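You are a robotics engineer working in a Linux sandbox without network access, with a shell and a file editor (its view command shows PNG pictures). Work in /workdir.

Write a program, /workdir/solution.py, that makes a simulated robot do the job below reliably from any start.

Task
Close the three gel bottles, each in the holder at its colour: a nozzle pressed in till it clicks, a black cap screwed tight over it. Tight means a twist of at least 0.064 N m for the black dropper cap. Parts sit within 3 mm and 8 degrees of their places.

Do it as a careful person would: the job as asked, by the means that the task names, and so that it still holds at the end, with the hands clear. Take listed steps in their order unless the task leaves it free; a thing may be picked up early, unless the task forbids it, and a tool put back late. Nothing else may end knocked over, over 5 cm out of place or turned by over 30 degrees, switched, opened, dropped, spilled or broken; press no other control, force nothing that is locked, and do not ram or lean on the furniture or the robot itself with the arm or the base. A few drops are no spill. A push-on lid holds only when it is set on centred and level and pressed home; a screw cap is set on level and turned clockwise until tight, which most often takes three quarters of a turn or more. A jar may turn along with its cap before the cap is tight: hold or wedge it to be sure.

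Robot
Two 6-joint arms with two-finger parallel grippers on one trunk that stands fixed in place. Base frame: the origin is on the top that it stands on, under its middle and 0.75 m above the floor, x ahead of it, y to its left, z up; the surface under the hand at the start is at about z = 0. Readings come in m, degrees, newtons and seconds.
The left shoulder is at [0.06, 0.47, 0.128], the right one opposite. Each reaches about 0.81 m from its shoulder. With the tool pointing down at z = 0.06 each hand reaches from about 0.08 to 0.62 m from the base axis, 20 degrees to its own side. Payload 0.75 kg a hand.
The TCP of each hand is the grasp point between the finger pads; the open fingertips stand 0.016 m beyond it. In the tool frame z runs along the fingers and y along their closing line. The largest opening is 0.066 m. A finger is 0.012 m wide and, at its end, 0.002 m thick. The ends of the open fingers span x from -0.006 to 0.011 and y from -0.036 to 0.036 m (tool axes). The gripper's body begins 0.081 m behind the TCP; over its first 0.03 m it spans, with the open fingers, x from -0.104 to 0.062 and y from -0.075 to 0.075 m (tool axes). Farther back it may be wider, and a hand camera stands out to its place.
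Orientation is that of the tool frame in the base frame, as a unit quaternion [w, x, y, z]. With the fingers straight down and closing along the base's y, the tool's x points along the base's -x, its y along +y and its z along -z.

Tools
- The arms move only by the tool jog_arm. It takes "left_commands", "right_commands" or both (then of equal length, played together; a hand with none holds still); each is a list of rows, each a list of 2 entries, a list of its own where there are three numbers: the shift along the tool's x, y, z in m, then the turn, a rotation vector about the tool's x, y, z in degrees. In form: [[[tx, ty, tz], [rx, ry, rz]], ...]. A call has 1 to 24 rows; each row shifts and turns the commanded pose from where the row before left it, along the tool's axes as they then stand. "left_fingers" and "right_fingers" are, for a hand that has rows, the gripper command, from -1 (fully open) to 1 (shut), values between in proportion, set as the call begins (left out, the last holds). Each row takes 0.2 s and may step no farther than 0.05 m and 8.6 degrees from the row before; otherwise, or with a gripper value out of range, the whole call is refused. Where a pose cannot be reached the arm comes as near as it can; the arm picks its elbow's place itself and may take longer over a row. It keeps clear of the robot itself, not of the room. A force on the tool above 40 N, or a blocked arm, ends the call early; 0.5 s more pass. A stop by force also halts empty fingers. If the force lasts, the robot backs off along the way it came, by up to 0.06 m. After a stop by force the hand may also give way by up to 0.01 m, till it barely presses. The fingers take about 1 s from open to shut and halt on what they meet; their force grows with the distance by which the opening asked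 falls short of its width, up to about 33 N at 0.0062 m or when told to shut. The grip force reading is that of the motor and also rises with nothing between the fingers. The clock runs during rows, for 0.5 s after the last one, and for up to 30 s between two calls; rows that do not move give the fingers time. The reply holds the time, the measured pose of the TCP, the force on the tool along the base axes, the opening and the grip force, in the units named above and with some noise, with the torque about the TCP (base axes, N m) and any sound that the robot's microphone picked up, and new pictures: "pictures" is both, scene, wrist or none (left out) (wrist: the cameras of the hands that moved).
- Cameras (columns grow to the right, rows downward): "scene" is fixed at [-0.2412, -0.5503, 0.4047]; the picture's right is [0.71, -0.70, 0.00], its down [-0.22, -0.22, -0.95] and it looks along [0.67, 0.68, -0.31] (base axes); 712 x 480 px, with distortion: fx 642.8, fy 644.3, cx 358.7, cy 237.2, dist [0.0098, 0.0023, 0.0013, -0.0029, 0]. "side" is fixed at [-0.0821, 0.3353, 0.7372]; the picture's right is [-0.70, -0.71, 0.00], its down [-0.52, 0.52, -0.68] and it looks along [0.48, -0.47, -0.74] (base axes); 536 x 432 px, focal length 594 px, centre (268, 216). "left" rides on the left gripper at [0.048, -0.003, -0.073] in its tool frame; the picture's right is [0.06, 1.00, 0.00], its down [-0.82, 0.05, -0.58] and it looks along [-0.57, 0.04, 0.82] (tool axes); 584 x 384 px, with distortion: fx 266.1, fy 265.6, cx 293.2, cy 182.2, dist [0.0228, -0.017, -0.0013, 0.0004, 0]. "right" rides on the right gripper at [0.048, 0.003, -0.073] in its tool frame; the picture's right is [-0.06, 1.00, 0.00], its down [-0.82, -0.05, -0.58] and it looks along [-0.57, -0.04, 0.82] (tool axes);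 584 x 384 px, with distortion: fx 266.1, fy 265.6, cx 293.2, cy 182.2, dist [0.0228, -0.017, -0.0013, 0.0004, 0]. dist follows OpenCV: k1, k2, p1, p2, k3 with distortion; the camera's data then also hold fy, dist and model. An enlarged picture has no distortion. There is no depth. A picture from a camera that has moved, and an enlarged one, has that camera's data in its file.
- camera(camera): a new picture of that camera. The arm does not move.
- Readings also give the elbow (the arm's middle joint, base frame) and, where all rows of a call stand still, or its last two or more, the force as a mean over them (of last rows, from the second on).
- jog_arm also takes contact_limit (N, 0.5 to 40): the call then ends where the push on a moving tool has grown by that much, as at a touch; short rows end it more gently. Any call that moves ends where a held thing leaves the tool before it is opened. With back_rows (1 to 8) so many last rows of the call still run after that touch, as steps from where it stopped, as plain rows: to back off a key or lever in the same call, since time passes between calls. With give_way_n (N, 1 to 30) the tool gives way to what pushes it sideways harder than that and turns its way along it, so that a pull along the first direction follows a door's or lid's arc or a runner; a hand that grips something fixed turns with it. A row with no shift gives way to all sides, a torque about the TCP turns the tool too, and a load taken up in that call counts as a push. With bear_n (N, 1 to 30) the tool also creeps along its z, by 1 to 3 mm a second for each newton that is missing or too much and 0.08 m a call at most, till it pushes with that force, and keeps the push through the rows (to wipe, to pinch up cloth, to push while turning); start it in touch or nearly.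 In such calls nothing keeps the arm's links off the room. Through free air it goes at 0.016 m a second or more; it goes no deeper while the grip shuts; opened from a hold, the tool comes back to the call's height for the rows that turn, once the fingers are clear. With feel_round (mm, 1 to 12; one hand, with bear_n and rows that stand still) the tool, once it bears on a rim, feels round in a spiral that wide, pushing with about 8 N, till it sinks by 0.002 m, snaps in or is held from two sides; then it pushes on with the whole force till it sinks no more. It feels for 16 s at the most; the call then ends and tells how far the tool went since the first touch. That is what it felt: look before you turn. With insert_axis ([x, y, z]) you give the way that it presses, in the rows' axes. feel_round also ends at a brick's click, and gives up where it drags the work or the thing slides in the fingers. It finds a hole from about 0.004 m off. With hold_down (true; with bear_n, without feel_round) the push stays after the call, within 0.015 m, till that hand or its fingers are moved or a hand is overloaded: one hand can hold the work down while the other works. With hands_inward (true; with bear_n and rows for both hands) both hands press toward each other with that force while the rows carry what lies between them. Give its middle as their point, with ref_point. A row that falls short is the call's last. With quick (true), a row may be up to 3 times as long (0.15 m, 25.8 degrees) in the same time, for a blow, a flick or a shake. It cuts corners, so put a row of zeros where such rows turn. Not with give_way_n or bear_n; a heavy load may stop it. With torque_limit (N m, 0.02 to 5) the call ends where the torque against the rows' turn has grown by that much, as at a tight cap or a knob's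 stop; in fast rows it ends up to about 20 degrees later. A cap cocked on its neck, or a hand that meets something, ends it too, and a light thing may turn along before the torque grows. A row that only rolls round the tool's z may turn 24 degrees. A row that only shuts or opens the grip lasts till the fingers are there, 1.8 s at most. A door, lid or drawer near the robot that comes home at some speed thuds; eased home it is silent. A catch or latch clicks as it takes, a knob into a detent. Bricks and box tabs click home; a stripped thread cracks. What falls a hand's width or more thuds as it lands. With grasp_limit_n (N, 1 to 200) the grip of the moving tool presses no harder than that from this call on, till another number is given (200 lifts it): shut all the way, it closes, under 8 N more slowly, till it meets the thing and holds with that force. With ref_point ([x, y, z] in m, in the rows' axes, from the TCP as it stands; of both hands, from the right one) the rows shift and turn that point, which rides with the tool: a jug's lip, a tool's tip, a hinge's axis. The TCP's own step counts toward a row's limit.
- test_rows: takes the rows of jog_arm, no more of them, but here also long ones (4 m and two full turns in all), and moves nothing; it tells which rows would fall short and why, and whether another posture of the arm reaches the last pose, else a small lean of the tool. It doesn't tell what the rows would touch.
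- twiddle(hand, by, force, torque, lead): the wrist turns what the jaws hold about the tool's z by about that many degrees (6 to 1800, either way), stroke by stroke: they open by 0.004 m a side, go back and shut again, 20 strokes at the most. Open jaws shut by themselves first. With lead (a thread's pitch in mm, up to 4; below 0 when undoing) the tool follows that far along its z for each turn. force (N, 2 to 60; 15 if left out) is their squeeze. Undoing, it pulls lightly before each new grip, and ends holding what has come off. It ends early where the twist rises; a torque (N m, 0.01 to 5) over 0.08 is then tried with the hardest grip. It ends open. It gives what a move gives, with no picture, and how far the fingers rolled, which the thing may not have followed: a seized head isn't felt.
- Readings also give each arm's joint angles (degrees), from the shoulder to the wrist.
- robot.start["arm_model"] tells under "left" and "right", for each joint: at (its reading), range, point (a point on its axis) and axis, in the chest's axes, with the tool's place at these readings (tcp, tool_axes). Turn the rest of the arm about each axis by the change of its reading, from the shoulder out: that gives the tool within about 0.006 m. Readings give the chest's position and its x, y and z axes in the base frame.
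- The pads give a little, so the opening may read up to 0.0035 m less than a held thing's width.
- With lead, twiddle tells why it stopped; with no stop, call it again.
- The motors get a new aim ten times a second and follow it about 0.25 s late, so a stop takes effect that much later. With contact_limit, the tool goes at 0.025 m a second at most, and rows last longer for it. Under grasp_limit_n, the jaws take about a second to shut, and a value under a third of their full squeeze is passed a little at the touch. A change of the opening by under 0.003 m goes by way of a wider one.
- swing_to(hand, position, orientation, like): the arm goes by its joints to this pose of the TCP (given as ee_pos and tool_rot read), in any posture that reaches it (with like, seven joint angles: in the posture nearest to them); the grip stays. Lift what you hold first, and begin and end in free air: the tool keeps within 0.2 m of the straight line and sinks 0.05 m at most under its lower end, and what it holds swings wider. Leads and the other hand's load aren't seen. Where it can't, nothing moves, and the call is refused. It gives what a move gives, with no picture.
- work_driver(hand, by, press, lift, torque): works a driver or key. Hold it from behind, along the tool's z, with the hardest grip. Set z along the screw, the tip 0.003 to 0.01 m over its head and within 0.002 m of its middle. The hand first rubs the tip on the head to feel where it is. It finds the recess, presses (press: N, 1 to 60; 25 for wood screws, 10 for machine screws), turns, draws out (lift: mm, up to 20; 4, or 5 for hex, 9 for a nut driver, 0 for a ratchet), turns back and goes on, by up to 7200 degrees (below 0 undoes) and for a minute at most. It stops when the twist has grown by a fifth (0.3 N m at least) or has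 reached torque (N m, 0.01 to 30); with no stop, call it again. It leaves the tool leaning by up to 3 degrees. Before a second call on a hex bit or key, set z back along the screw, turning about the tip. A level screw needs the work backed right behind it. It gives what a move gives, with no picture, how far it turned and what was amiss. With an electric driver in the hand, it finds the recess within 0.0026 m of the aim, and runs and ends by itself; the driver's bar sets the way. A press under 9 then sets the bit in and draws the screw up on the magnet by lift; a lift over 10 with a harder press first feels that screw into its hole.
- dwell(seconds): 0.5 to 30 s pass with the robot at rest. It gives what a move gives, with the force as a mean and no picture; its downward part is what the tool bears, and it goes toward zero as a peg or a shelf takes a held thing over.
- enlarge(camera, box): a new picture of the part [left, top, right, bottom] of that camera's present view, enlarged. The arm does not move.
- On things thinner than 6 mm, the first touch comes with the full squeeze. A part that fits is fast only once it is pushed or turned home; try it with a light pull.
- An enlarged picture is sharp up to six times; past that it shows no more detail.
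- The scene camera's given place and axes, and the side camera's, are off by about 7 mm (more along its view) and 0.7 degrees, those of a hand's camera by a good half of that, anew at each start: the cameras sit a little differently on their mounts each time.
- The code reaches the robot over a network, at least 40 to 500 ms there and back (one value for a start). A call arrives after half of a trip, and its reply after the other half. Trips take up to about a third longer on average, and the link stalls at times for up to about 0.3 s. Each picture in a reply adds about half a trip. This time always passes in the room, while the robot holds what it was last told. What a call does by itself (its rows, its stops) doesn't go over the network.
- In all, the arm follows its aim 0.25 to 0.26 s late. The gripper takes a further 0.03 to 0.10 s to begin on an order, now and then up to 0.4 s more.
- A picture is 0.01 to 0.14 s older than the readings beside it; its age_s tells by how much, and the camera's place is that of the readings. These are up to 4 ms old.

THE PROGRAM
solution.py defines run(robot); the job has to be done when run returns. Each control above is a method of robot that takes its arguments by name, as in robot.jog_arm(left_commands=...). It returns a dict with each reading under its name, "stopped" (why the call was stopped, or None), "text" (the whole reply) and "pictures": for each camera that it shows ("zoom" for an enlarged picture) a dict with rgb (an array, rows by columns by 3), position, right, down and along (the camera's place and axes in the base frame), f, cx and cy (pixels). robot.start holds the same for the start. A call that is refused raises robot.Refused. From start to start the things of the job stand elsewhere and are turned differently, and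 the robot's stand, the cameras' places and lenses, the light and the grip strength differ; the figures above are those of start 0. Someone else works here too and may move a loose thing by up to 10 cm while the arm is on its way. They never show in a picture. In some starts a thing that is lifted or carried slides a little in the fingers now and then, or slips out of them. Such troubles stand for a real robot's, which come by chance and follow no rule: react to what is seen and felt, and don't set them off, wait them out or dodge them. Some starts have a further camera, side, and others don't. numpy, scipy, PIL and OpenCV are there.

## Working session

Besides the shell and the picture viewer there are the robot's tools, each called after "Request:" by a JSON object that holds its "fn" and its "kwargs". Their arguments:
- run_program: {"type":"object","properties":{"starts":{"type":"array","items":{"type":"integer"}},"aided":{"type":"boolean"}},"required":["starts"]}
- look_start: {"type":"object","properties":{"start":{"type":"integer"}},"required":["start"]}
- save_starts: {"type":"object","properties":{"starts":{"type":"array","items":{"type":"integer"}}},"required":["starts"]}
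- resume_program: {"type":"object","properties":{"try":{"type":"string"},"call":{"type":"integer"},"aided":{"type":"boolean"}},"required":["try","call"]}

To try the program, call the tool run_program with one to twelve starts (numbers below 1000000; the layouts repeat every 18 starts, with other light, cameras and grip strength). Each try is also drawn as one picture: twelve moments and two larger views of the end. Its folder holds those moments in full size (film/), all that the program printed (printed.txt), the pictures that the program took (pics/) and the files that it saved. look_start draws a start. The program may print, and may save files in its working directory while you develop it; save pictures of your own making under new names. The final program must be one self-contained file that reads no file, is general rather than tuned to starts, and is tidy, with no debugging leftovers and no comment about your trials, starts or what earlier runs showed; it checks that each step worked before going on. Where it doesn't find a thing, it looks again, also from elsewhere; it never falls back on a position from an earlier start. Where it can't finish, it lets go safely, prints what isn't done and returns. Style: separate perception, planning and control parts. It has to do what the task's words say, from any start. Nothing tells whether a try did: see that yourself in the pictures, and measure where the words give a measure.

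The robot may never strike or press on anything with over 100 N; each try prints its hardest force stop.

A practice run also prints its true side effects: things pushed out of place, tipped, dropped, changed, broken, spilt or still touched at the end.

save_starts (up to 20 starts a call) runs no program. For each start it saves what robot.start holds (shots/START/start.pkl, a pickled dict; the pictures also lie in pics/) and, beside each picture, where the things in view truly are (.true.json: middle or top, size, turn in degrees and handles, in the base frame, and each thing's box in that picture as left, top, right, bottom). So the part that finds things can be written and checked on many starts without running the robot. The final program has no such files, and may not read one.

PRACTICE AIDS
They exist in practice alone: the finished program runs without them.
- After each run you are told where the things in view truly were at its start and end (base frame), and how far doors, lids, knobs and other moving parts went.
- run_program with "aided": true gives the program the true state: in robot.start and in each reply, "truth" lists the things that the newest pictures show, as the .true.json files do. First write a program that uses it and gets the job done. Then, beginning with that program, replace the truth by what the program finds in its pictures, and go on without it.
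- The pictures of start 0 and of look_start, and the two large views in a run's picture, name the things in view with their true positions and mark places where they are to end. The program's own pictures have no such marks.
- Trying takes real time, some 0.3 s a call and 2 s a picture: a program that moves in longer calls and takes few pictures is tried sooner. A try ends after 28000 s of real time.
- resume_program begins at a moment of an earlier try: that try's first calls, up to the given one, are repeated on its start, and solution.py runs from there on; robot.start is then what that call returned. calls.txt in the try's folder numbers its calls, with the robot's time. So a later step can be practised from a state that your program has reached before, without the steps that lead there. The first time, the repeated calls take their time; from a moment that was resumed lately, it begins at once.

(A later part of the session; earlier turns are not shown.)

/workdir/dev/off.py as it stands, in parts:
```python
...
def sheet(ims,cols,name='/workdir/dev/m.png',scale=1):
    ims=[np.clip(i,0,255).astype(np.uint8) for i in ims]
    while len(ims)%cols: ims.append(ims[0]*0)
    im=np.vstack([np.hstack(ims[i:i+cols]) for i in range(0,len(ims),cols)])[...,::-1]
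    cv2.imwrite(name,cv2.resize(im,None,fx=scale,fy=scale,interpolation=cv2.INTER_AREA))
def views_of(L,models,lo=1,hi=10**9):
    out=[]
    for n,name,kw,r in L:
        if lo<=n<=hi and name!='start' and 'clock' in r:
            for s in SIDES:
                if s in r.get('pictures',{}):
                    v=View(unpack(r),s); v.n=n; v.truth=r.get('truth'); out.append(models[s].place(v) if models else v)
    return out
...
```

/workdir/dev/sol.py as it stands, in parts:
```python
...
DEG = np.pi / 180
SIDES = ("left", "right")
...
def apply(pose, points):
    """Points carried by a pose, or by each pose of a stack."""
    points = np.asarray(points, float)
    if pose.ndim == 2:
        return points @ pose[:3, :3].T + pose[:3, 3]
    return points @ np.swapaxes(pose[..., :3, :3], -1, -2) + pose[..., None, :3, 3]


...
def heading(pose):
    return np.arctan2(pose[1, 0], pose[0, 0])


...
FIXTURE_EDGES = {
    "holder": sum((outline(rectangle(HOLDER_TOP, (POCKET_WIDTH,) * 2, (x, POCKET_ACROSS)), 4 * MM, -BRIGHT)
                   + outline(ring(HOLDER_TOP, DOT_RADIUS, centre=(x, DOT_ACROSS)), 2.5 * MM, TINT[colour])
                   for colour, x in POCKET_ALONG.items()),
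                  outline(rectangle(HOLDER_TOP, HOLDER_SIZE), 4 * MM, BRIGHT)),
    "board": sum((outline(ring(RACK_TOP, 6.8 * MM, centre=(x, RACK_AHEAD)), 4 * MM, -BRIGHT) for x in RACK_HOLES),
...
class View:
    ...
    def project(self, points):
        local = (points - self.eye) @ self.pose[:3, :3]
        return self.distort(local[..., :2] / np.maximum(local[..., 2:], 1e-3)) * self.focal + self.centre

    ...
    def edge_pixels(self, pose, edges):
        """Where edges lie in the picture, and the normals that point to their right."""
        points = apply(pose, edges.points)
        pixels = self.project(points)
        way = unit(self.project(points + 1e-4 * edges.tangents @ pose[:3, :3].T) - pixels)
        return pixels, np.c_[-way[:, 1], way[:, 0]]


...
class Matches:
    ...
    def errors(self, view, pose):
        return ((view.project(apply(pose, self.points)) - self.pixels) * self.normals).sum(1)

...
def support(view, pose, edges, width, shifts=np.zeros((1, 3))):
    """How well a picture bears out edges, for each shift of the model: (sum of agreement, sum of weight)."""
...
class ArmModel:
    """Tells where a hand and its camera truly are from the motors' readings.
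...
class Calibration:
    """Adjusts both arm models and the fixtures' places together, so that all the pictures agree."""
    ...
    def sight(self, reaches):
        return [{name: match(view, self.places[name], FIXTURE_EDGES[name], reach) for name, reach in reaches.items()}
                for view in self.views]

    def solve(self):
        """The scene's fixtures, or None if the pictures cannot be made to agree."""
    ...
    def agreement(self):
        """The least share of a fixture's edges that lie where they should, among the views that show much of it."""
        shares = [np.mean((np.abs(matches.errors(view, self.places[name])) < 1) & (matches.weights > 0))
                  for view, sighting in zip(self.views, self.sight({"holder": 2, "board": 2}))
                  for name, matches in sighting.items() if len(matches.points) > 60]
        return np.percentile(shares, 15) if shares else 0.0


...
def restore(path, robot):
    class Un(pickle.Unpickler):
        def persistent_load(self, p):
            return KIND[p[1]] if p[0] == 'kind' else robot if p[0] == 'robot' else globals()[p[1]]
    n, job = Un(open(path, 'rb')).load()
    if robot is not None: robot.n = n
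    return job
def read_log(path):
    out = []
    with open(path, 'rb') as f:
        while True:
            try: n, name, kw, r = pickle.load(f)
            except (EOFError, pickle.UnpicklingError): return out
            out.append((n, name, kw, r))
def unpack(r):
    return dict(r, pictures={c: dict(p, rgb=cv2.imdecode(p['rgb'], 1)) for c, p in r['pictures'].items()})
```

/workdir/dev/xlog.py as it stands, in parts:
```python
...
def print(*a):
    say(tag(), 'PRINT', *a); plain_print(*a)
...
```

```bash
cd /workdir; cat dev/off.py; ls runs/017_start731/ runs/017_start731/pics | head -30; cat dev/harness.py 2>/dev/null | head -80; cat dev/build.py
```

```text
import sys,pickle,glob,time; sys.path.insert(0,'/workdir/dev')
from sol import *
def crop(v,p,size=200,span=None,draw=True):
    c=v.project(p.middle); half=(span or p.kind.length*.75)*v.scale(p.middle); k=size/2/half
    A=np.array([[k,0,size/2-k*c[0]],[0,k,size/2-k*c[1]]]); im=cv2.warpAffine(v.image,A,(size,size),flags=cv2.INTER_CUBIC).clip(0,255).astype(np.uint8)
    for p in ([p] if draw is True else draw or []):
        E=p.edges(v,p.pose); px,n=v.edge_pixels(p.pose,E)
        for i in range(len(px)):
            a,w=support(v,p.pose,E[[i]],.4e-3)[:,0]; u=px[i]*k+A[:,2]
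            col=(0,0,255) if w==0 else (0,255,0) if a/w>.5 else (255,255,0) if a/w>0 else (255,0,255)
            cv2.circle(im,(int(u[0]*16),int(u[1]*16)),16,col,-1,cv2.LINE_AA,4)
    return im
def sheet(ims,cols,name='/workdir/dev/m.png',scale=1):
    ims=[np.clip(i,0,255).astype(np.uint8) for i in ims]
    while len(ims)%cols: ims.append(ims[0]*0)
    im=np.vstack([np.hstack(ims[i:i+cols]) for i in range(0,len(ims),cols)])[...,::-1]
    cv2.imwrite(name,cv2.resize(im,None,fx=scale,fy=scale,interpolation=cv2.INTER_AREA))
def views_of(L,models,lo=1,hi=10**9):
    out=[]
    for n,name,kw,r in L:
        if lo<=n<=hi and name!='start' and 'clock' in r:
            for s in SIDES:
                if s in r.get('pictures',{}):
                    v=View(unpack(r),s); v.n=n; v.truth=r.get('truth'); out.append(models[s].place(v) if models else v)
    return out
def truths(L):
    T={}
    for n,name,kw,r in L:
        for t in r.get('truth') or []: T.setdefault((t['name'],tuple(np.round(t['centre'],2))),t)
    return list(T.values())
runs/017_start731/:
calls.txt
film
film.png
log.pkl
log.txt
pics
printed.txt
solution.py

runs/017_start731/pics:
000_left.json
000_left.png
000_right.json
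000_right.png
000_scene.json
000_scene.png
000_side.json
000_side.png
004_left.json
004_left.png
006_left.json
006_left.png
009_left.json
009_left.png
012_left.json
012_left.png
015_left.json
015_left.png
018_left.json

# ---------------------------------------------------------------- development harness
import pickle, os, time, json, traceback, glob
np.set_printoptions(precision=2, suppress=True, linewidth=170)
KIND = {k.name: k for k in (BOTTLE, NOZZLE, CAP)}
LOG = open('log.txt', 'w')
def say(*a):
    __import__("builtins").print(*a, file=LOG, flush=True)
class Proxy:
    def __init__(self, robot, n0=0):
        self.robot, self.start, self.Refused, self.n = robot, robot.start, robot.Refused, n0
        self.f = open('log.pkl', 'wb'); self.truth = {}; self.keep('start', {}, robot.start)
    def keep(self, name, kw, r):
        slim = dict(r)
        if r.get('pictures'):
            slim['pictures'] = {c: dict(p, rgb=cv2.imencode('.png', np.asarray(p['rgb'], np.uint8), [cv2.IMWRITE_PNG_COMPRESSION, 1])[1]) for c, p in r['pictures'].items()}
        pickle.dump((self.n, name, kw, slim), self.f); self.f.flush(); self.last = r
    def __getattr__(self, name):
        def call(**kw):
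            r = getattr(self.robot, name)(**kw); self.n += 1; self.keep(name, kw, r); return r
        return call
class Pick(pickle.Pickler):
    def persistent_id(self, o):
        if isinstance(o, Kind): return ('kind', o.name)
        if isinstance(o, Proxy): return ('robot', 0)
        if isinstance(o, type) and globals().get(o.__name__) is o and o.__module__ == Kind.__module__: return ('class', o.__name__)
    def reducer_override(self, o):
        if type(o).__module__ == Kind.__module__ and not isinstance(o, type):
            return copy.copyreg._reconstructor if False else __import__('copyreg')._reconstructor, (type(o), object, None), o.__dict__
        return NotImplemented
def checkpoint(job, robot, tag):
    with open(f'ck_{tag}.pkl', 'wb') as f: Pick(f).dump((robot.n, job))
    say('checkpoint', tag, 'call', robot.n, 'clock', robot.last.get('clock'), 'cpu', round(time.process_time()))
def restore(path, robot):
    class Un(pickle.Unpickler):
        def persistent_load(self, p):
            return KIND[p[1]] if p[0] == 'kind' else robot if p[0] == 'robot' else globals()[p[1]]
    n, job = Un(open(path, 'rb')).load()
    if robot is not None: robot.n = n
    return job
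def read_log(path):
    out = []
    with open(path, 'rb') as f:
        while True:
            try: n, name, kw, r = pickle.load(f)
            except (EOFError, pickle.UnpicklingError): return out
            out.append((n, name, kw, r))
def unpack(r):
    return dict(r, pictures={c: dict(p, rgb=cv2.imdecode(p['rgb'], 1)) for c, p in r['pictures'].items()})
import glob,sys
def source(): return ''.join(open(f).read() for f in sorted(glob.glob('/workdir/dev/src/*.py')))
if __name__=='__main__':
    H=open('/workdir/dev/harness.py').read()
    open('/workdir/dev/sol.py','w').write(source()+H.replace("LOG = open('log.txt', 'w')","LOG = None"))
    if len(sys.argv)>1:
        open('/workdir/solution.py','w').write(source()+(H+open(sys.argv[1]).read() if sys.argv[1]!='final' else ''))
```

View /workdir/runs/017_start731/film.png

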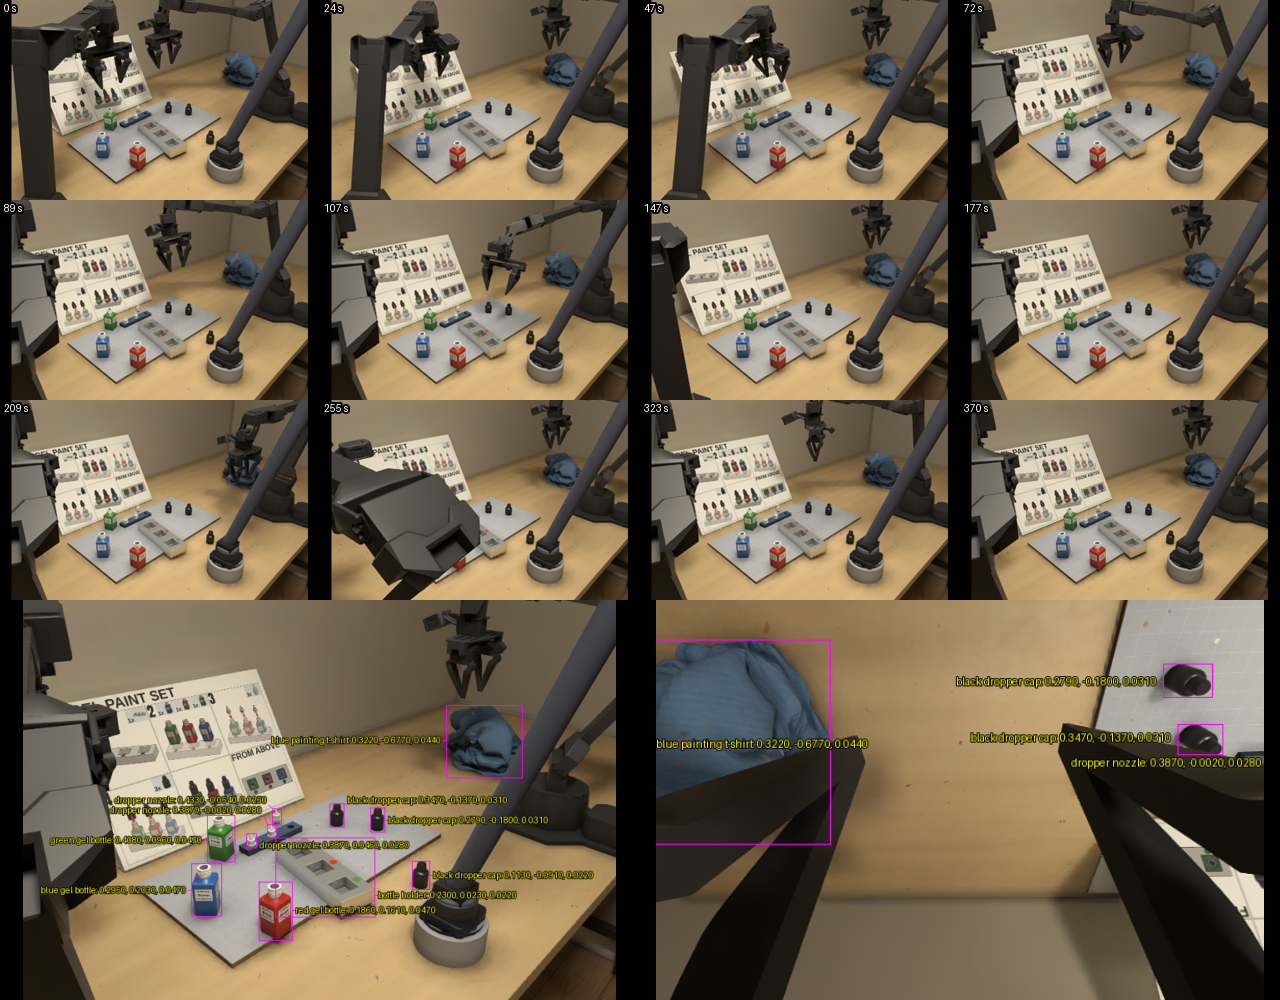

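```bash
cd /workdir; cat > dev/t.py <<'E'
from off import *
L=read_log('/workdir/runs/017_start731/log.pkl')
start=unpack(L[0][3])
models={s:ArmModel(start,s) for s in SIDES}
V=views_of(L,models,1,44)
c=Calibration(models,V); sc=c.solve()
print({k:(p[:2,3],heading(p)/DEG) for k,p in c.places.items()}, c.agreement())
ims=[]
for v,s in zip(V,c.sight({'holder':2,'board':2})):
    im=v.image.clip(0,255).astype(np.uint8).copy()
    for name,m in s.items():
        e=m.errors(v,c.places[name]); px=v.project(apply(c.places[name],m.points))
        for u,ee,w in zip(px,e,m.weights): cv2.circle(im,(int(u[0]*16),int(u[1]*16)),20,(0,255,0) if abs(ee)<1 and w>0 else (255,0,255),-1,cv2.LINE_AA,4)
    ims.append(im)
sheet(ims[:20],4,scale=.75)
E
OMP_NUM_THREADS=1 python3 dev/t.py
```

```text
{'holder': (array([0.23, 0.02]), np.float64(-10.62218267452475)), 'board': (array([ 0.3 , -0.01]), np.float64(-90.5406230676297))} 0.10557820607857672
```

View /workdir/dev/m.png

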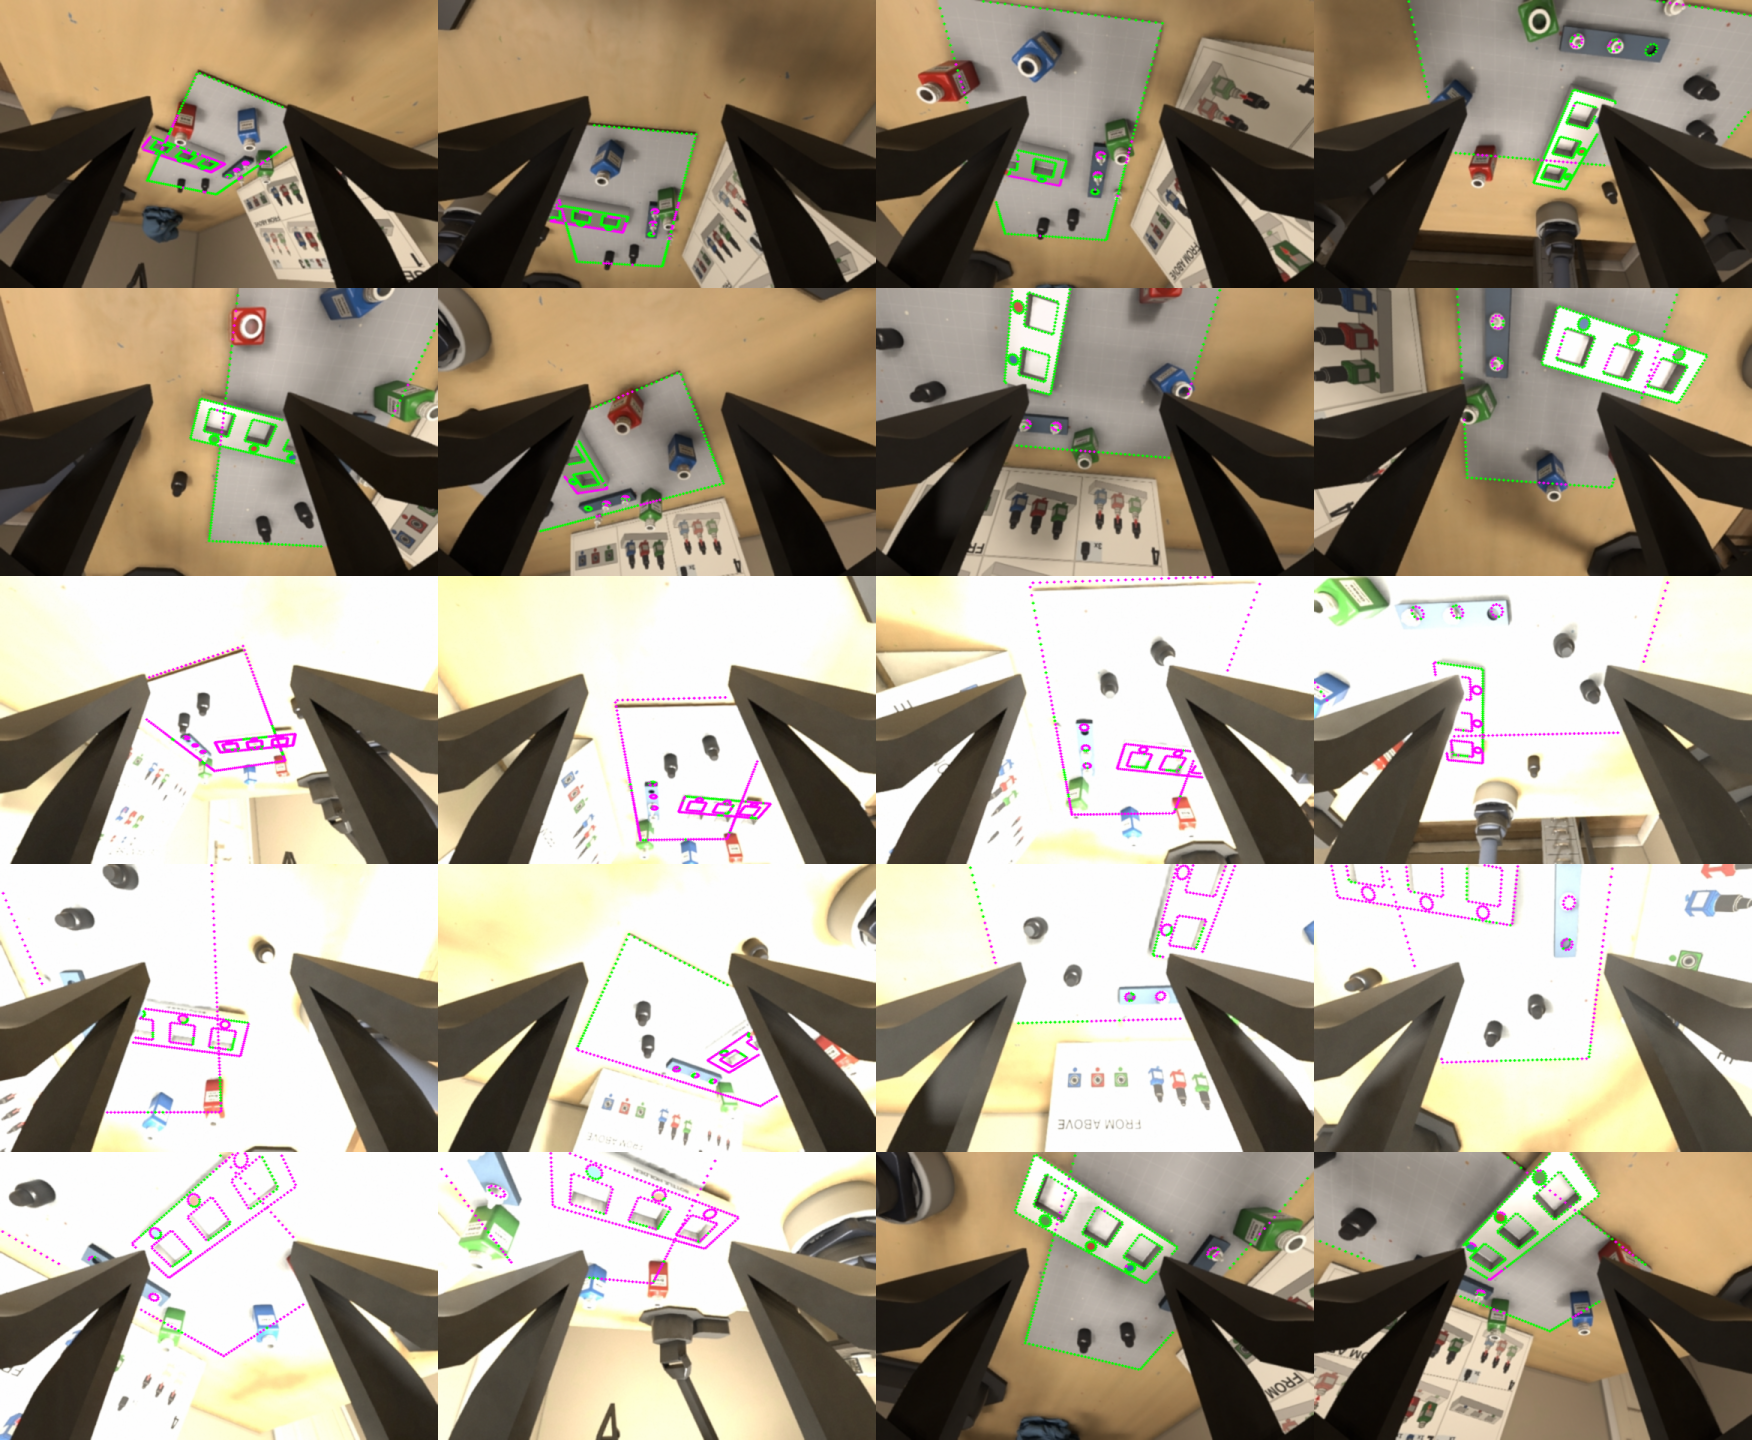

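```bash
cd /workdir; cat > dev/t.py <<'E'
from off import *
import os
for d in sorted(glob.glob('/workdir/runs/01[0-7]_start*')):
    out=[]
    for s in SIDES:
        fs=sorted(glob.glob(d+f'/pics/*_{s}.png'))
        if not fs: continue
        def st(f):
            im=cv2.imread(f); g=im[:130]; return np.median(g), (g.min(2)>250).mean(), im.mean()
        a=np.array([st(f) for f in fs[:9]])
        out.append(f"{s} first med {a[0,0]:.0f} mean {a[0,2]:.0f} | later med {np.median(a[1:,0]) if len(a)>1 else 0:.0f} sat {np.median(a[1:,1]) if len(a)>1 else 0:.2f}")
    print(os.path.basename(d),' ; '.join(out))
sheet([cv2.imread(f'/workdir/runs/017_start{n}/pics/000_{s}.png')[...,::-1] for n in (731,720,723) for s in SIDES],2)
E
OMP_NUM_THREADS=1 python3 dev/t.py; cat runs/017_start731/pics/000_right.json
```

```text
010_start227 left first med 166 mean 122 | later med 0 sat 0.00 ; right first med 194 mean 141 | later med 0 sat 0.00
010_start233 left first med 181 mean 130 | later med 0 sat 0.00 ; right first med 175 mean 125 | later med 0 sat 0.00
011_start216 left first med 138 mean 103 | later med 0 sat 0.00 ; right first med 148 mean 111 | later med 0 sat 0.00
011_start227 left first med 166 mean 122 | later med 0 sat 0.00 ; right first med 194 mean 141 | later med 0 sat 0.00
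011_start230 left first med 145 mean 116 | later med 0 sat 0.00 ; right first med 161 mean 124 | later med 0 sat 0.00
011_start233 left first med 181 mean 130 | later med 0 sat 0.00 ; right first med 175 mean 125 | later med 0 sat 0.00
012_start216 left first med 138 mean 103 | later med 0 sat 0.00 ; right first med 148 mean 111 | later med 0 sat 0.00
012_start227 left first med 166 mean 122 | later med 0 sat 0.00 ; right first med 194 mean 141 | later med 0 sat 0.00
012_start230 left first med 145 mean 116 | later med 0 sat 0.00 ; right first med 161 mean 124 | later med 0 sat 0.00
012_start233 left first med 181 mean 130 | later med 0 sat 0.00 ; right first med 175 mean 125 | later med 0 sat 0.00
013_start227 left first med 164 mean 120 | later med 176 sat 0.00 ; right first med 179 mean 149 | later med 185 sat 0.07
014_start227 left first med 162 mean 120 | later med 168 sat 0.01 ; right first med 180 mean 150 | later med 184 sat 0.01
015_start361 left first med 169 mean 125 | later med 160 sat 0.00 ; right first med 195 mean 140 | later med 206 sat 0.02
015_start363 left first med 164 mean 126 | later med 171 sat 0.00 ; right first med 178 mean 128 | later med 189 sat 0.00
015_start367 left first med 151 mean 111 | later med 146 sat 0.00 ; right first med 171 mean 123 | later med 157 sat 0.00
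015_start370 left first med 160 mean 128 | later med 172 sat 0.00 ; right first med 152 mean 110 | later med 162 sat 0.00
015_start371 left first med 169 mean 125 | later med 171 sat 0.00 ; right first med 170 mean 122 | later med 162 sat 0.00
015_start374 left first med 171 mean 134 | later med 180 sat 0.00 ; right first med 154 mean 108 | later med 170 sat 0.00
016_start367 left first med 151 mean 111 | later med 146 sat 0.00 ; right first med 171 mean 123 | later med 157 sat 0.00
016_start370 left first med 160 mean 128 | later med 174 sat 0.00 ; right first med 152 mean 110 | later med 162 sat 0.00
016_start371 left first med 169 mean 125 | later med 171 sat 0.00 ; right first med 170 mean 122 | later med 164 sat 0.00
017_start720 left first med 162 mean 124 | later med 151 sat 0.00 ; right first med 194 mean 142 | later med 188 sat 0.00
017_start723 left first med 138 mean 103 | later med 160 sat 0.00 ; right first med 146 mean 101 | later med 166 sat 0.00
017_start727 left first med 154 mean 119 | later med 158 sat 0.00 ; right first med 167 mean 122 | later med 172 sat 0.00
017_start730 left first med 151 mean 116 | later med 162 sat 0.00 ; right first med 134 mean 99 | later med 144 sat 0.00
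017_start731 left first med 141 mean 104 | later med 150 sat 0.00 ; right first med 255 mean 195 | later med 255 sat 0.66
017_start734 left first med 142 mean 108 | later med 172 sat 0.00 ; right first med 186 mean 131 | later med 200 sat 0.01
{"position": [0.289, -0.1012, 0.2994], "right": [0.0554, 0.9984, -0.0146], "down": [0.8222, -0.0373, 0.568], "along": [0.5665, -0.0435, -0.8228], "f": 266.1, "cx": 293.2, "cy": 182.2, "fy": 265.6, "dist": [0.0228, -0.017, -0.0013, 0.0004, 0], "model": "radial", "age_s": 0.047}
```

View /workdir/dev/m.png

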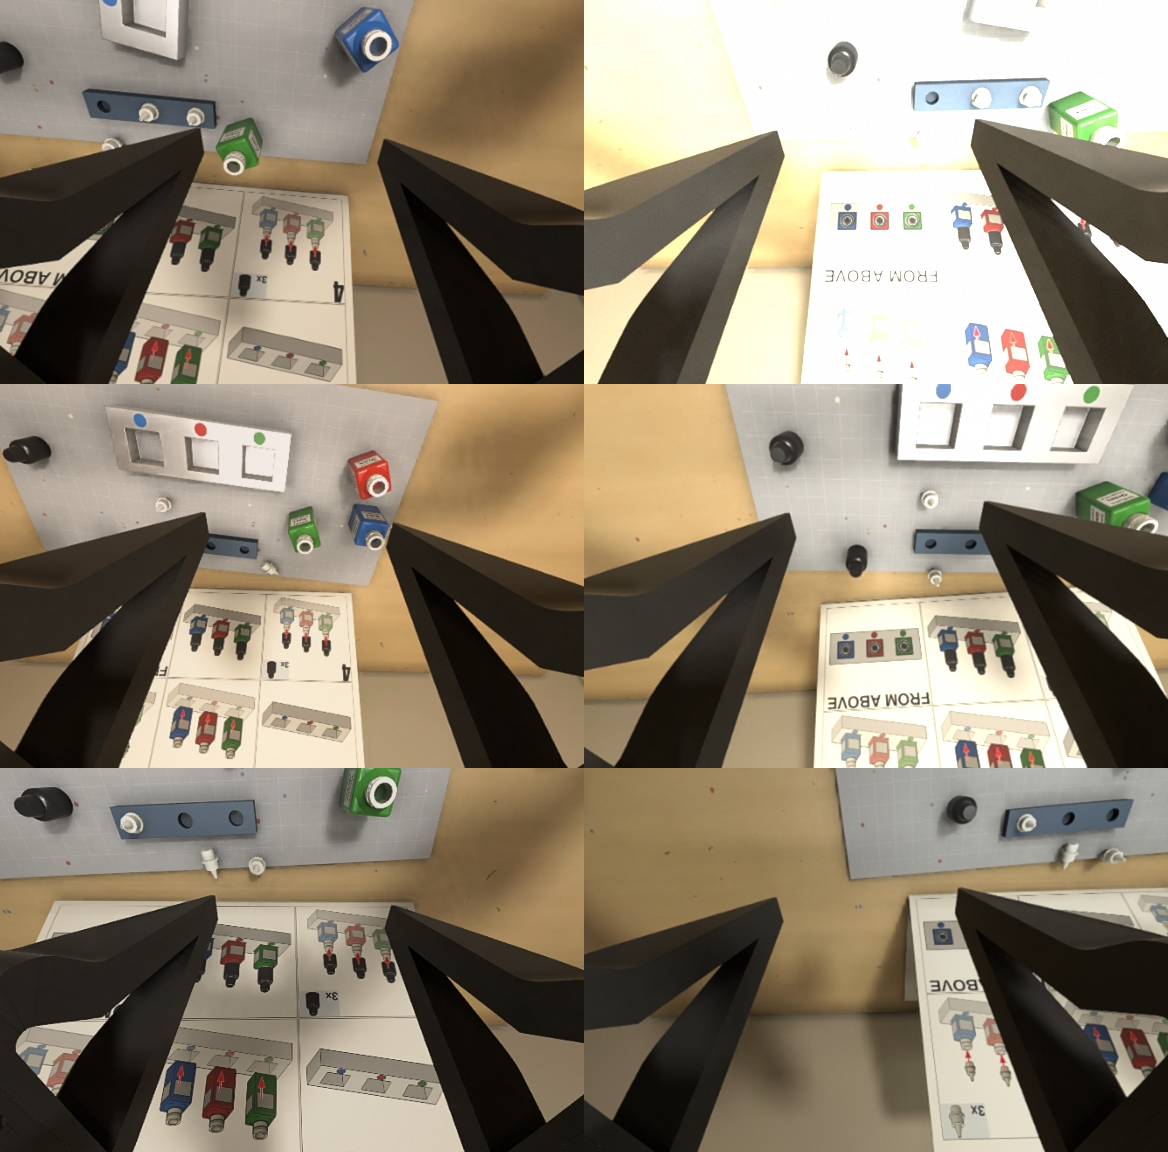

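Request:
{"fn": "save_starts", "kwargs": {"starts": [2000,2001,2002,2003,2004,2005,2006,2007,2008,2009,2010,2011,2012,2013,2014,2015,2016,2017,2018,2019]}}

```text
shots/2000: start.pkl, pics/000_scene.true.json, pics/000_right.true.json, pics/000_left.true.json, pics/000_side.true.json
shots/2001: start.pkl, pics/000_scene.true.json, pics/000_right.true.json, pics/000_left.true.json, pics/000_side.true.json
shots/2002: start.pkl, pics/000_scene.true.json, pics/000_right.true.json, pics/000_left.true.json, pics/000_side.true.json
shots/2003: start.pkl, pics/000_scene.true.json, pics/000_right.true.json, pics/000_left.true.json, pics/000_side.true.json
shots/2004: start.pkl, pics/000_scene.true.json, pics/000_right.true.json, pics/000_left.true.json, pics/000_side.true.json
shots/2005: start.pkl, pics/000_scene.true.json, pics/000_right.true.json, pics/000_left.true.json, pics/000_side.true.json
shots/2006: start.pkl, pics/000_scene.true.json, pics/000_right.true.json, pics/000_left.true.json, pics/000_side.true.json
shots/2007: start.pkl, pics/000_scene.true.json, pics/000_right.true.json, pics/000_left.true.json, pics/000_side.true.json
shots/2008: start.pkl, pics/000_scene.true.json, pics/000_right.true.json, pics/000_left.true.json, pics/000_side.true.json
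shots/2009: start.pkl, pics/000_scene.true.json, pics/000_right.true.json, pics/000_left.true.json, pics/000_side.true.json
shots/2010: start.pkl, pics/000_scene.true.json, pics/000_right.true.json, pics/000_left.true.json, pics/000_side.true.json
shots/2011: start.pkl, pics/000_scene.true.json, pics/000_right.true.json, pics/000_left.true.json, pics/000_side.true.json
shots/2012: start.pkl, pics/000_scene.true.json, pics/000_right.true.json, pics/000_left.true.json, pics/000_side.true.json
shots/2013: start.pkl, pics/000_scene.true.json, pics/000_right.true.json, pics/000_left.true.json, pics/000_side.true.json
shots/2014: start.pkl, pics/000_scene.true.json, pics/000_right.true.json, pics/000_left.true.json, pics/000_side.true.json
shots/2015: start.pkl, pics/000_scene.true.json, pics/000_right.true.json, pics/000_left.true.json, pics/000_side.true.json
shots/2016: start.pkl, pics/000_scene.true.json, pics/000_right.true.json, pics/000_left.true.json, pics/000_side.true.json
shots/2017: start.pkl, pics/000_scene.true.json, pics/000_right.true.json, pics/000_left.true.json, pics/000_side.true.json
shots/2018: start.pkl, pics/000_scene.true.json, pics/000_right.true.json, pics/000_left.true.json, pics/000_side.true.json
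shots/2019: start.pkl, pics/000_scene.true.json, pics/000_right.true.json, pics/000_left.true.json, pics/000_side.true.json
```

```bash
cd /workdir; cat > dev/t_exp.py <<'E'
from off import *
import os
rows=[]
for d in sorted(glob.glob('/workdir/shots/*'),key=lambda d:int(os.path.basename(d))):
    n=int(os.path.basename(d)); r=[n]
    for s in ('left','right','scene','side'):
        f=d+f'/pics/000_{s}.png'
        if os.path.exists(f):
            im=cv2.imread(f); g=im[:130] if s in SIDES else im; r+=[np.median(g),100*(g.min(2)>250).mean()]
        else: r+=[-1,-1]
    rows.append(r)
A=np.array(rows)
for k,s in enumerate(('left','right','scene','side')):
    m=A[:,1+2*k]; ok=m>=0
    print(s,len(m[ok]),'median pct',np.percentile(m[ok],[0,5,25,50,75,95,100]),'saturated>5%:',[(int(a[0]),int(a[0])%18,round(a[2+2*k])) for a in A if a[2+2*k]>5])
E
OMP_NUM_THREADS=1 python3 dev/t_exp.py; python3 - <<'E'
import cv2,numpy as np
ims=[cv2.resize(cv2.imread(f'/workdir/runs/017_start731/pics/000_{s}.png'),(600,420)) for s in ('scene','side')]
cv2.imwrite('/workdir/dev/m.png',np.hstack(ims))
E
```

```text
left 58 median pct [126.   132.7  145.   158.5  171.   191.15 200.  ] saturated>5%: [(24, 6, 9)]
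right 58 median pct [125.  134.7 151.  159.5 173.  192.6 202. ] saturated>5%: [(22, 4, 8), (30, 12, 10), (2015, 17, 10)]
scene 58 median pct [ 81.    98.55 107.   118.   127.75 151.3  181.  ] saturated>5%: [(6, 6, 6)]
side 58 median pct [ 89.   101.   115.25 127.   137.   149.15 168.  ] saturated>5%: []
```

View /workdir/dev/m.png

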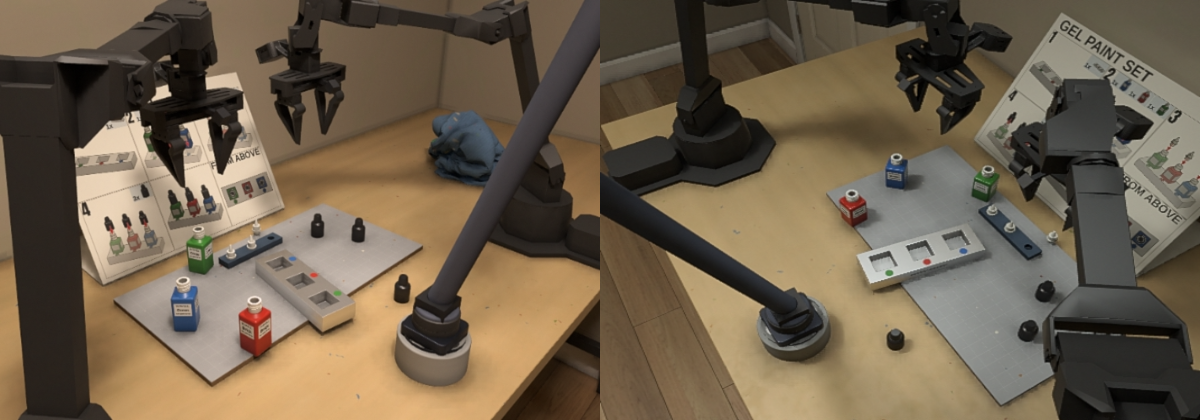

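```bash
cd /workdir; cat > dev/t.py <<'E'
from off import *
d='/workdir/runs/017_start720/'
L=read_log(d+'log.pkl')
job=restore(d+'ck_103.pkl',None); sc=job.scene
V=views_of(L,job.models,1,700)
ims=[]
for v in V:
    if v.n in (117,146,378,438,500,563):
        im=v.image.clip(0,255).astype(np.uint8).copy()
        E=FIXTURE_EDGES['holder']; px,_=v.edge_pixels(sc.holder,E)
        for i,u in enumerate(px):
            a,w=support(v,sc.holder,E[[i]],.5e-3)[:,0]
            if w: cv2.circle(im,(int(u[0]*16),int(u[1]*16)),20,(0,255,0) if a/w>.5 else (255,255,0) if a/w>0 else (255,0,255),-1,cv2.LINE_AA,4)
        ims.append(im)
sheet(ims,3)
E
OMP_NUM_THREADS=1 python3 dev/t.py; sed -n 69,80p runs/017_start720/log.txt | cut -c1-200; grep -n "PRINT" -B6 -A8 runs/017_start723/log.txt | cut -c1-200 | head -40
```

```text
 223    678 PICK green bottle [181.  77.  30.] lean 0 sc 0.89 left slant 0 cost 0.2 last
 225    682   confirm green bottle 1 [ 0.1  4.4 -0.   0.   0.   0.1] 0.90
 229    690   trim [ 1.  -1.3  0.4] -> [-0.2  0.1  0.3] calls 2
 230    692   shut  op 33.4 F [-0.4, -0.9, -0.6] 
 231    694   !! left stopped in row 8 (left hand): the held thing left the tool; the commanded pose is now the measured one None
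 231    694 PRINT Looking again: the left arm stopped: stopped in row 8 (left hand): the held thing left the tool; the commanded pose is now the measured one.
 231    694 RECOVER True [0.18 0.08 0.03] green bottle
 277    818   holder True [ 0.4 -0.7  0.   0.   0.   0.2] 0.59
 277    818 review 20 green bottle [179.  83.  30.] lean 0 sc 0.85 missing [('nozzle', None, 1)] cpu 187
checkpoint 277 call 277 clock 818.2 cpu 188
 277    818 PICK green bottle [179.  83.  30.] lean 0 sc 0.85 left slant 0 cost 0.2 last
 280    855   confirm green bottle 1 [-0.  -0.4 -0.   0.   0.  -3.8] 0.87
111- 243    532   in_hand [ 0.8  0.3  0.4 -0.8  2.   1.3] 0.75 foot [17.7  0.2 23.5] op 15.8
112- 245    537   press 2.5 foot [ 199.9 -101.1    9.9] lean 8.2 op 15.8 F [-3.4, -3.4, 8.0] 
113- 249    543 PUT [2, 1, 2]
114-checkpoint 249 call 249 clock 543.4 cpu 53
115- 249    543 PICK nozzle [ 198. -101.   22.] lean 0 sc 0.72 right slant 0 cost 0.0 last
116- 251    551   confirm nozzle 1 GONE
117: 251    551 PRINT Looking again: the nozzle is not where it was.
118- 251    551 RECOVER False [ 0.2  -0.1   0.02] None
119- 260    575   holder True [-0.  1.  0.  0.  0.  0.] 0.90
120- 260    575 review 4 nozzle [ 203. -102.   22.] lean 0 sc 0.72 missing [] cpu 63
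121-checkpoint 260 call 260 clock 575.4 cpu 64
122- 260    575 PICK nozzle [ 203. -102.   22.] lean 0 sc 0.72 right slant 0 cost 0.0 last
123- 262    591   confirm nozzle 1 [ 0.1  0.7  0.   0.   0.  -0. ] 0.61
124- 268    603   trim [-0.5  0.4  0.9] -> [-0.2  0.3 -0.8] calls 4
125- 269    604   shut  op 12.5 F [0.2, 1.1, 0.1] 
--
266- 784   1441   steady 0.064
267- 789   1447   steady 0.142
268- 789   1447   stroke True 233 of 330 med 0.023 0 -2 1 -1 2 2 1 3 2 7 13 15 tilt 1.4
269- 789   1447   end foot [-1.2 -1.5  0. ] lean 2.3 op 24.0 F [-0.6, -1.3, 8.5] 
270- 796   1459   cap seen [1.3 0.7 0.7 0.  0.6 0. ] 0.43 vs seat [ 0.  -0.9  0.7]
271- 800   1465 DONE [3, 3, 3]
272: 802   1474 PRINT All three bottles are closed.
273- 802   1474 END cpu 85
```

View /workdir/dev/m.png

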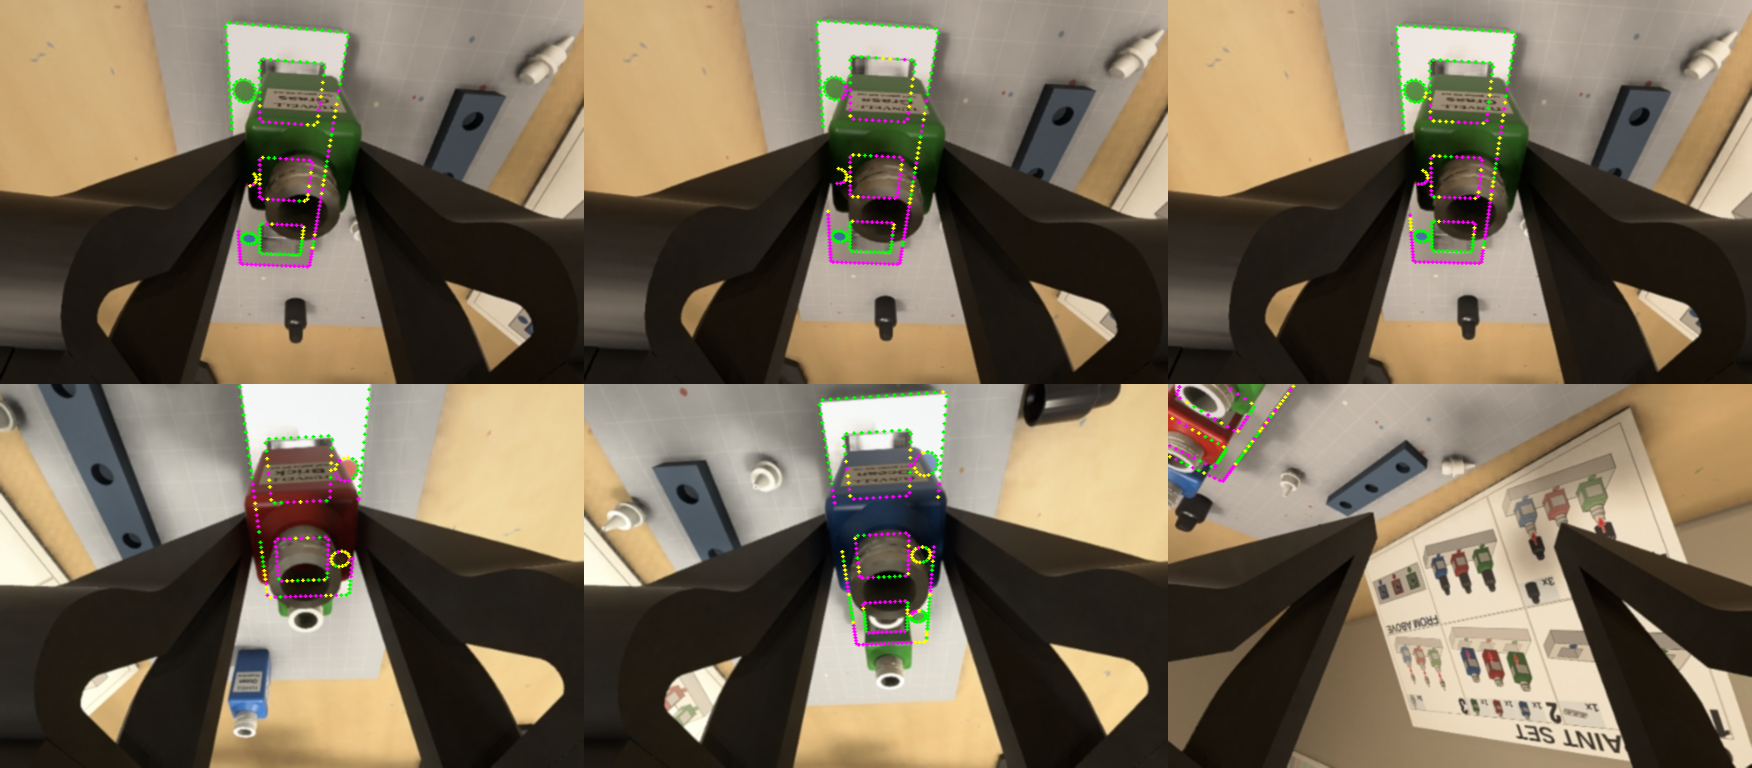

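```bash
cd /workdir; cat dev/replay.py; grep -h "trim" runs/017_*/log.txt | sed 's/.*trim \[//; s/\].*//' | awk '{print $3}' | sort -n | awk '{a[NR]=$1} END{print NR, a[1],a[2],a[3],a[int(NR*.05)],a[int(NR*.5)],a[int(NR*.95)],a[NR-2],a[NR-1],a[NR]}'; grep -h "confirm" runs/017_*/log.txt | awk '{print $4,$5,$NF}' | sort | tr '\n' ';'; df -h /workdir /tmp | cat; du -sh runs
```

```text
"""Run solution.py offline against a logged try, as far as the log goes."""
import sys,os,runpy,pickle; sys.path.insert(0,'/workdir/dev')
from sol import read_log,unpack
L=read_log(sys.argv[1]+'/log.pkl'); os.makedirs('/tmp/rp',exist_ok=True); os.chdir('/tmp/rp')
class End(BaseException): pass
class Robot:
    Refused=type('Refused',(Exception,),{}); start=unpack(L[0][3]); i=0
    def __getattr__(self,name):
        def call(**kw):
            self.i+=1
            if self.i>=len(L): raise End
            r=L[self.i][3]; return unpack(r) if r.get('pictures') else r
        return call
try: runpy.run_path('/workdir/solution.py')['run'](Robot())
except End: print('log ended')
124 -2.8 -2.7 -2.7 -1.6 -0. 1.7 2.6 2.8 2.9
blue bottle 0.63;blue bottle 0.83;blue bottle 0.91;blue bottle 0.92;blue bottle 0.94;blue bottle 0.95;cap 1 0.56;cap 1 0.57;cap 1 0.78;cap 1 0.88;cap 1 0.89;cap 1 0.89;cap 1 0.90;cap 1 0.90;cap 1 0.91;cap 1 0.92;cap 1 0.92;cap 1 0.92;cap 1 0.92;cap 1 0.93;cap 1 0.93;cap 1 0.93;cap 1 0.94;green bottle 0.63;green bottle 0.81;green bottle 0.85;green bottle 0.86;green bottle 0.87;green bottle 0.87;green bottle 0.89;green bottle 0.89;green bottle 0.89;green bottle 0.89;green bottle 0.89;green bottle 0.90;green bottle 0.90;nozzle 1 0.55;nozzle 1 0.61;nozzle 1 0.72;nozzle 1 0.72;nozzle 1 0.75;nozzle 1 0.79;nozzle 1 0.80;nozzle 1 0.81;nozzle 1 0.82;nozzle 1 0.82;nozzle 1 0.83;nozzle 1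 0.83;nozzle 1 0.84;nozzle 1 0.84;nozzle 1 0.84;nozzle 1 0.84;nozzle 1 0.84;nozzle 1 0.87;nozzle 1 GONE;nozzle 1 GONE;red bottle 0.82;red bottle 0.89;red bottle 0.89;red bottle 0.92;red bottle 0.93;Filesystem      Size  Used Avail Use% Mounted on
/dev/vda        252G  3.3G   78G   4% /
/dev/vda        252G  3.3G   78G   4% /
1.5G	runs
```

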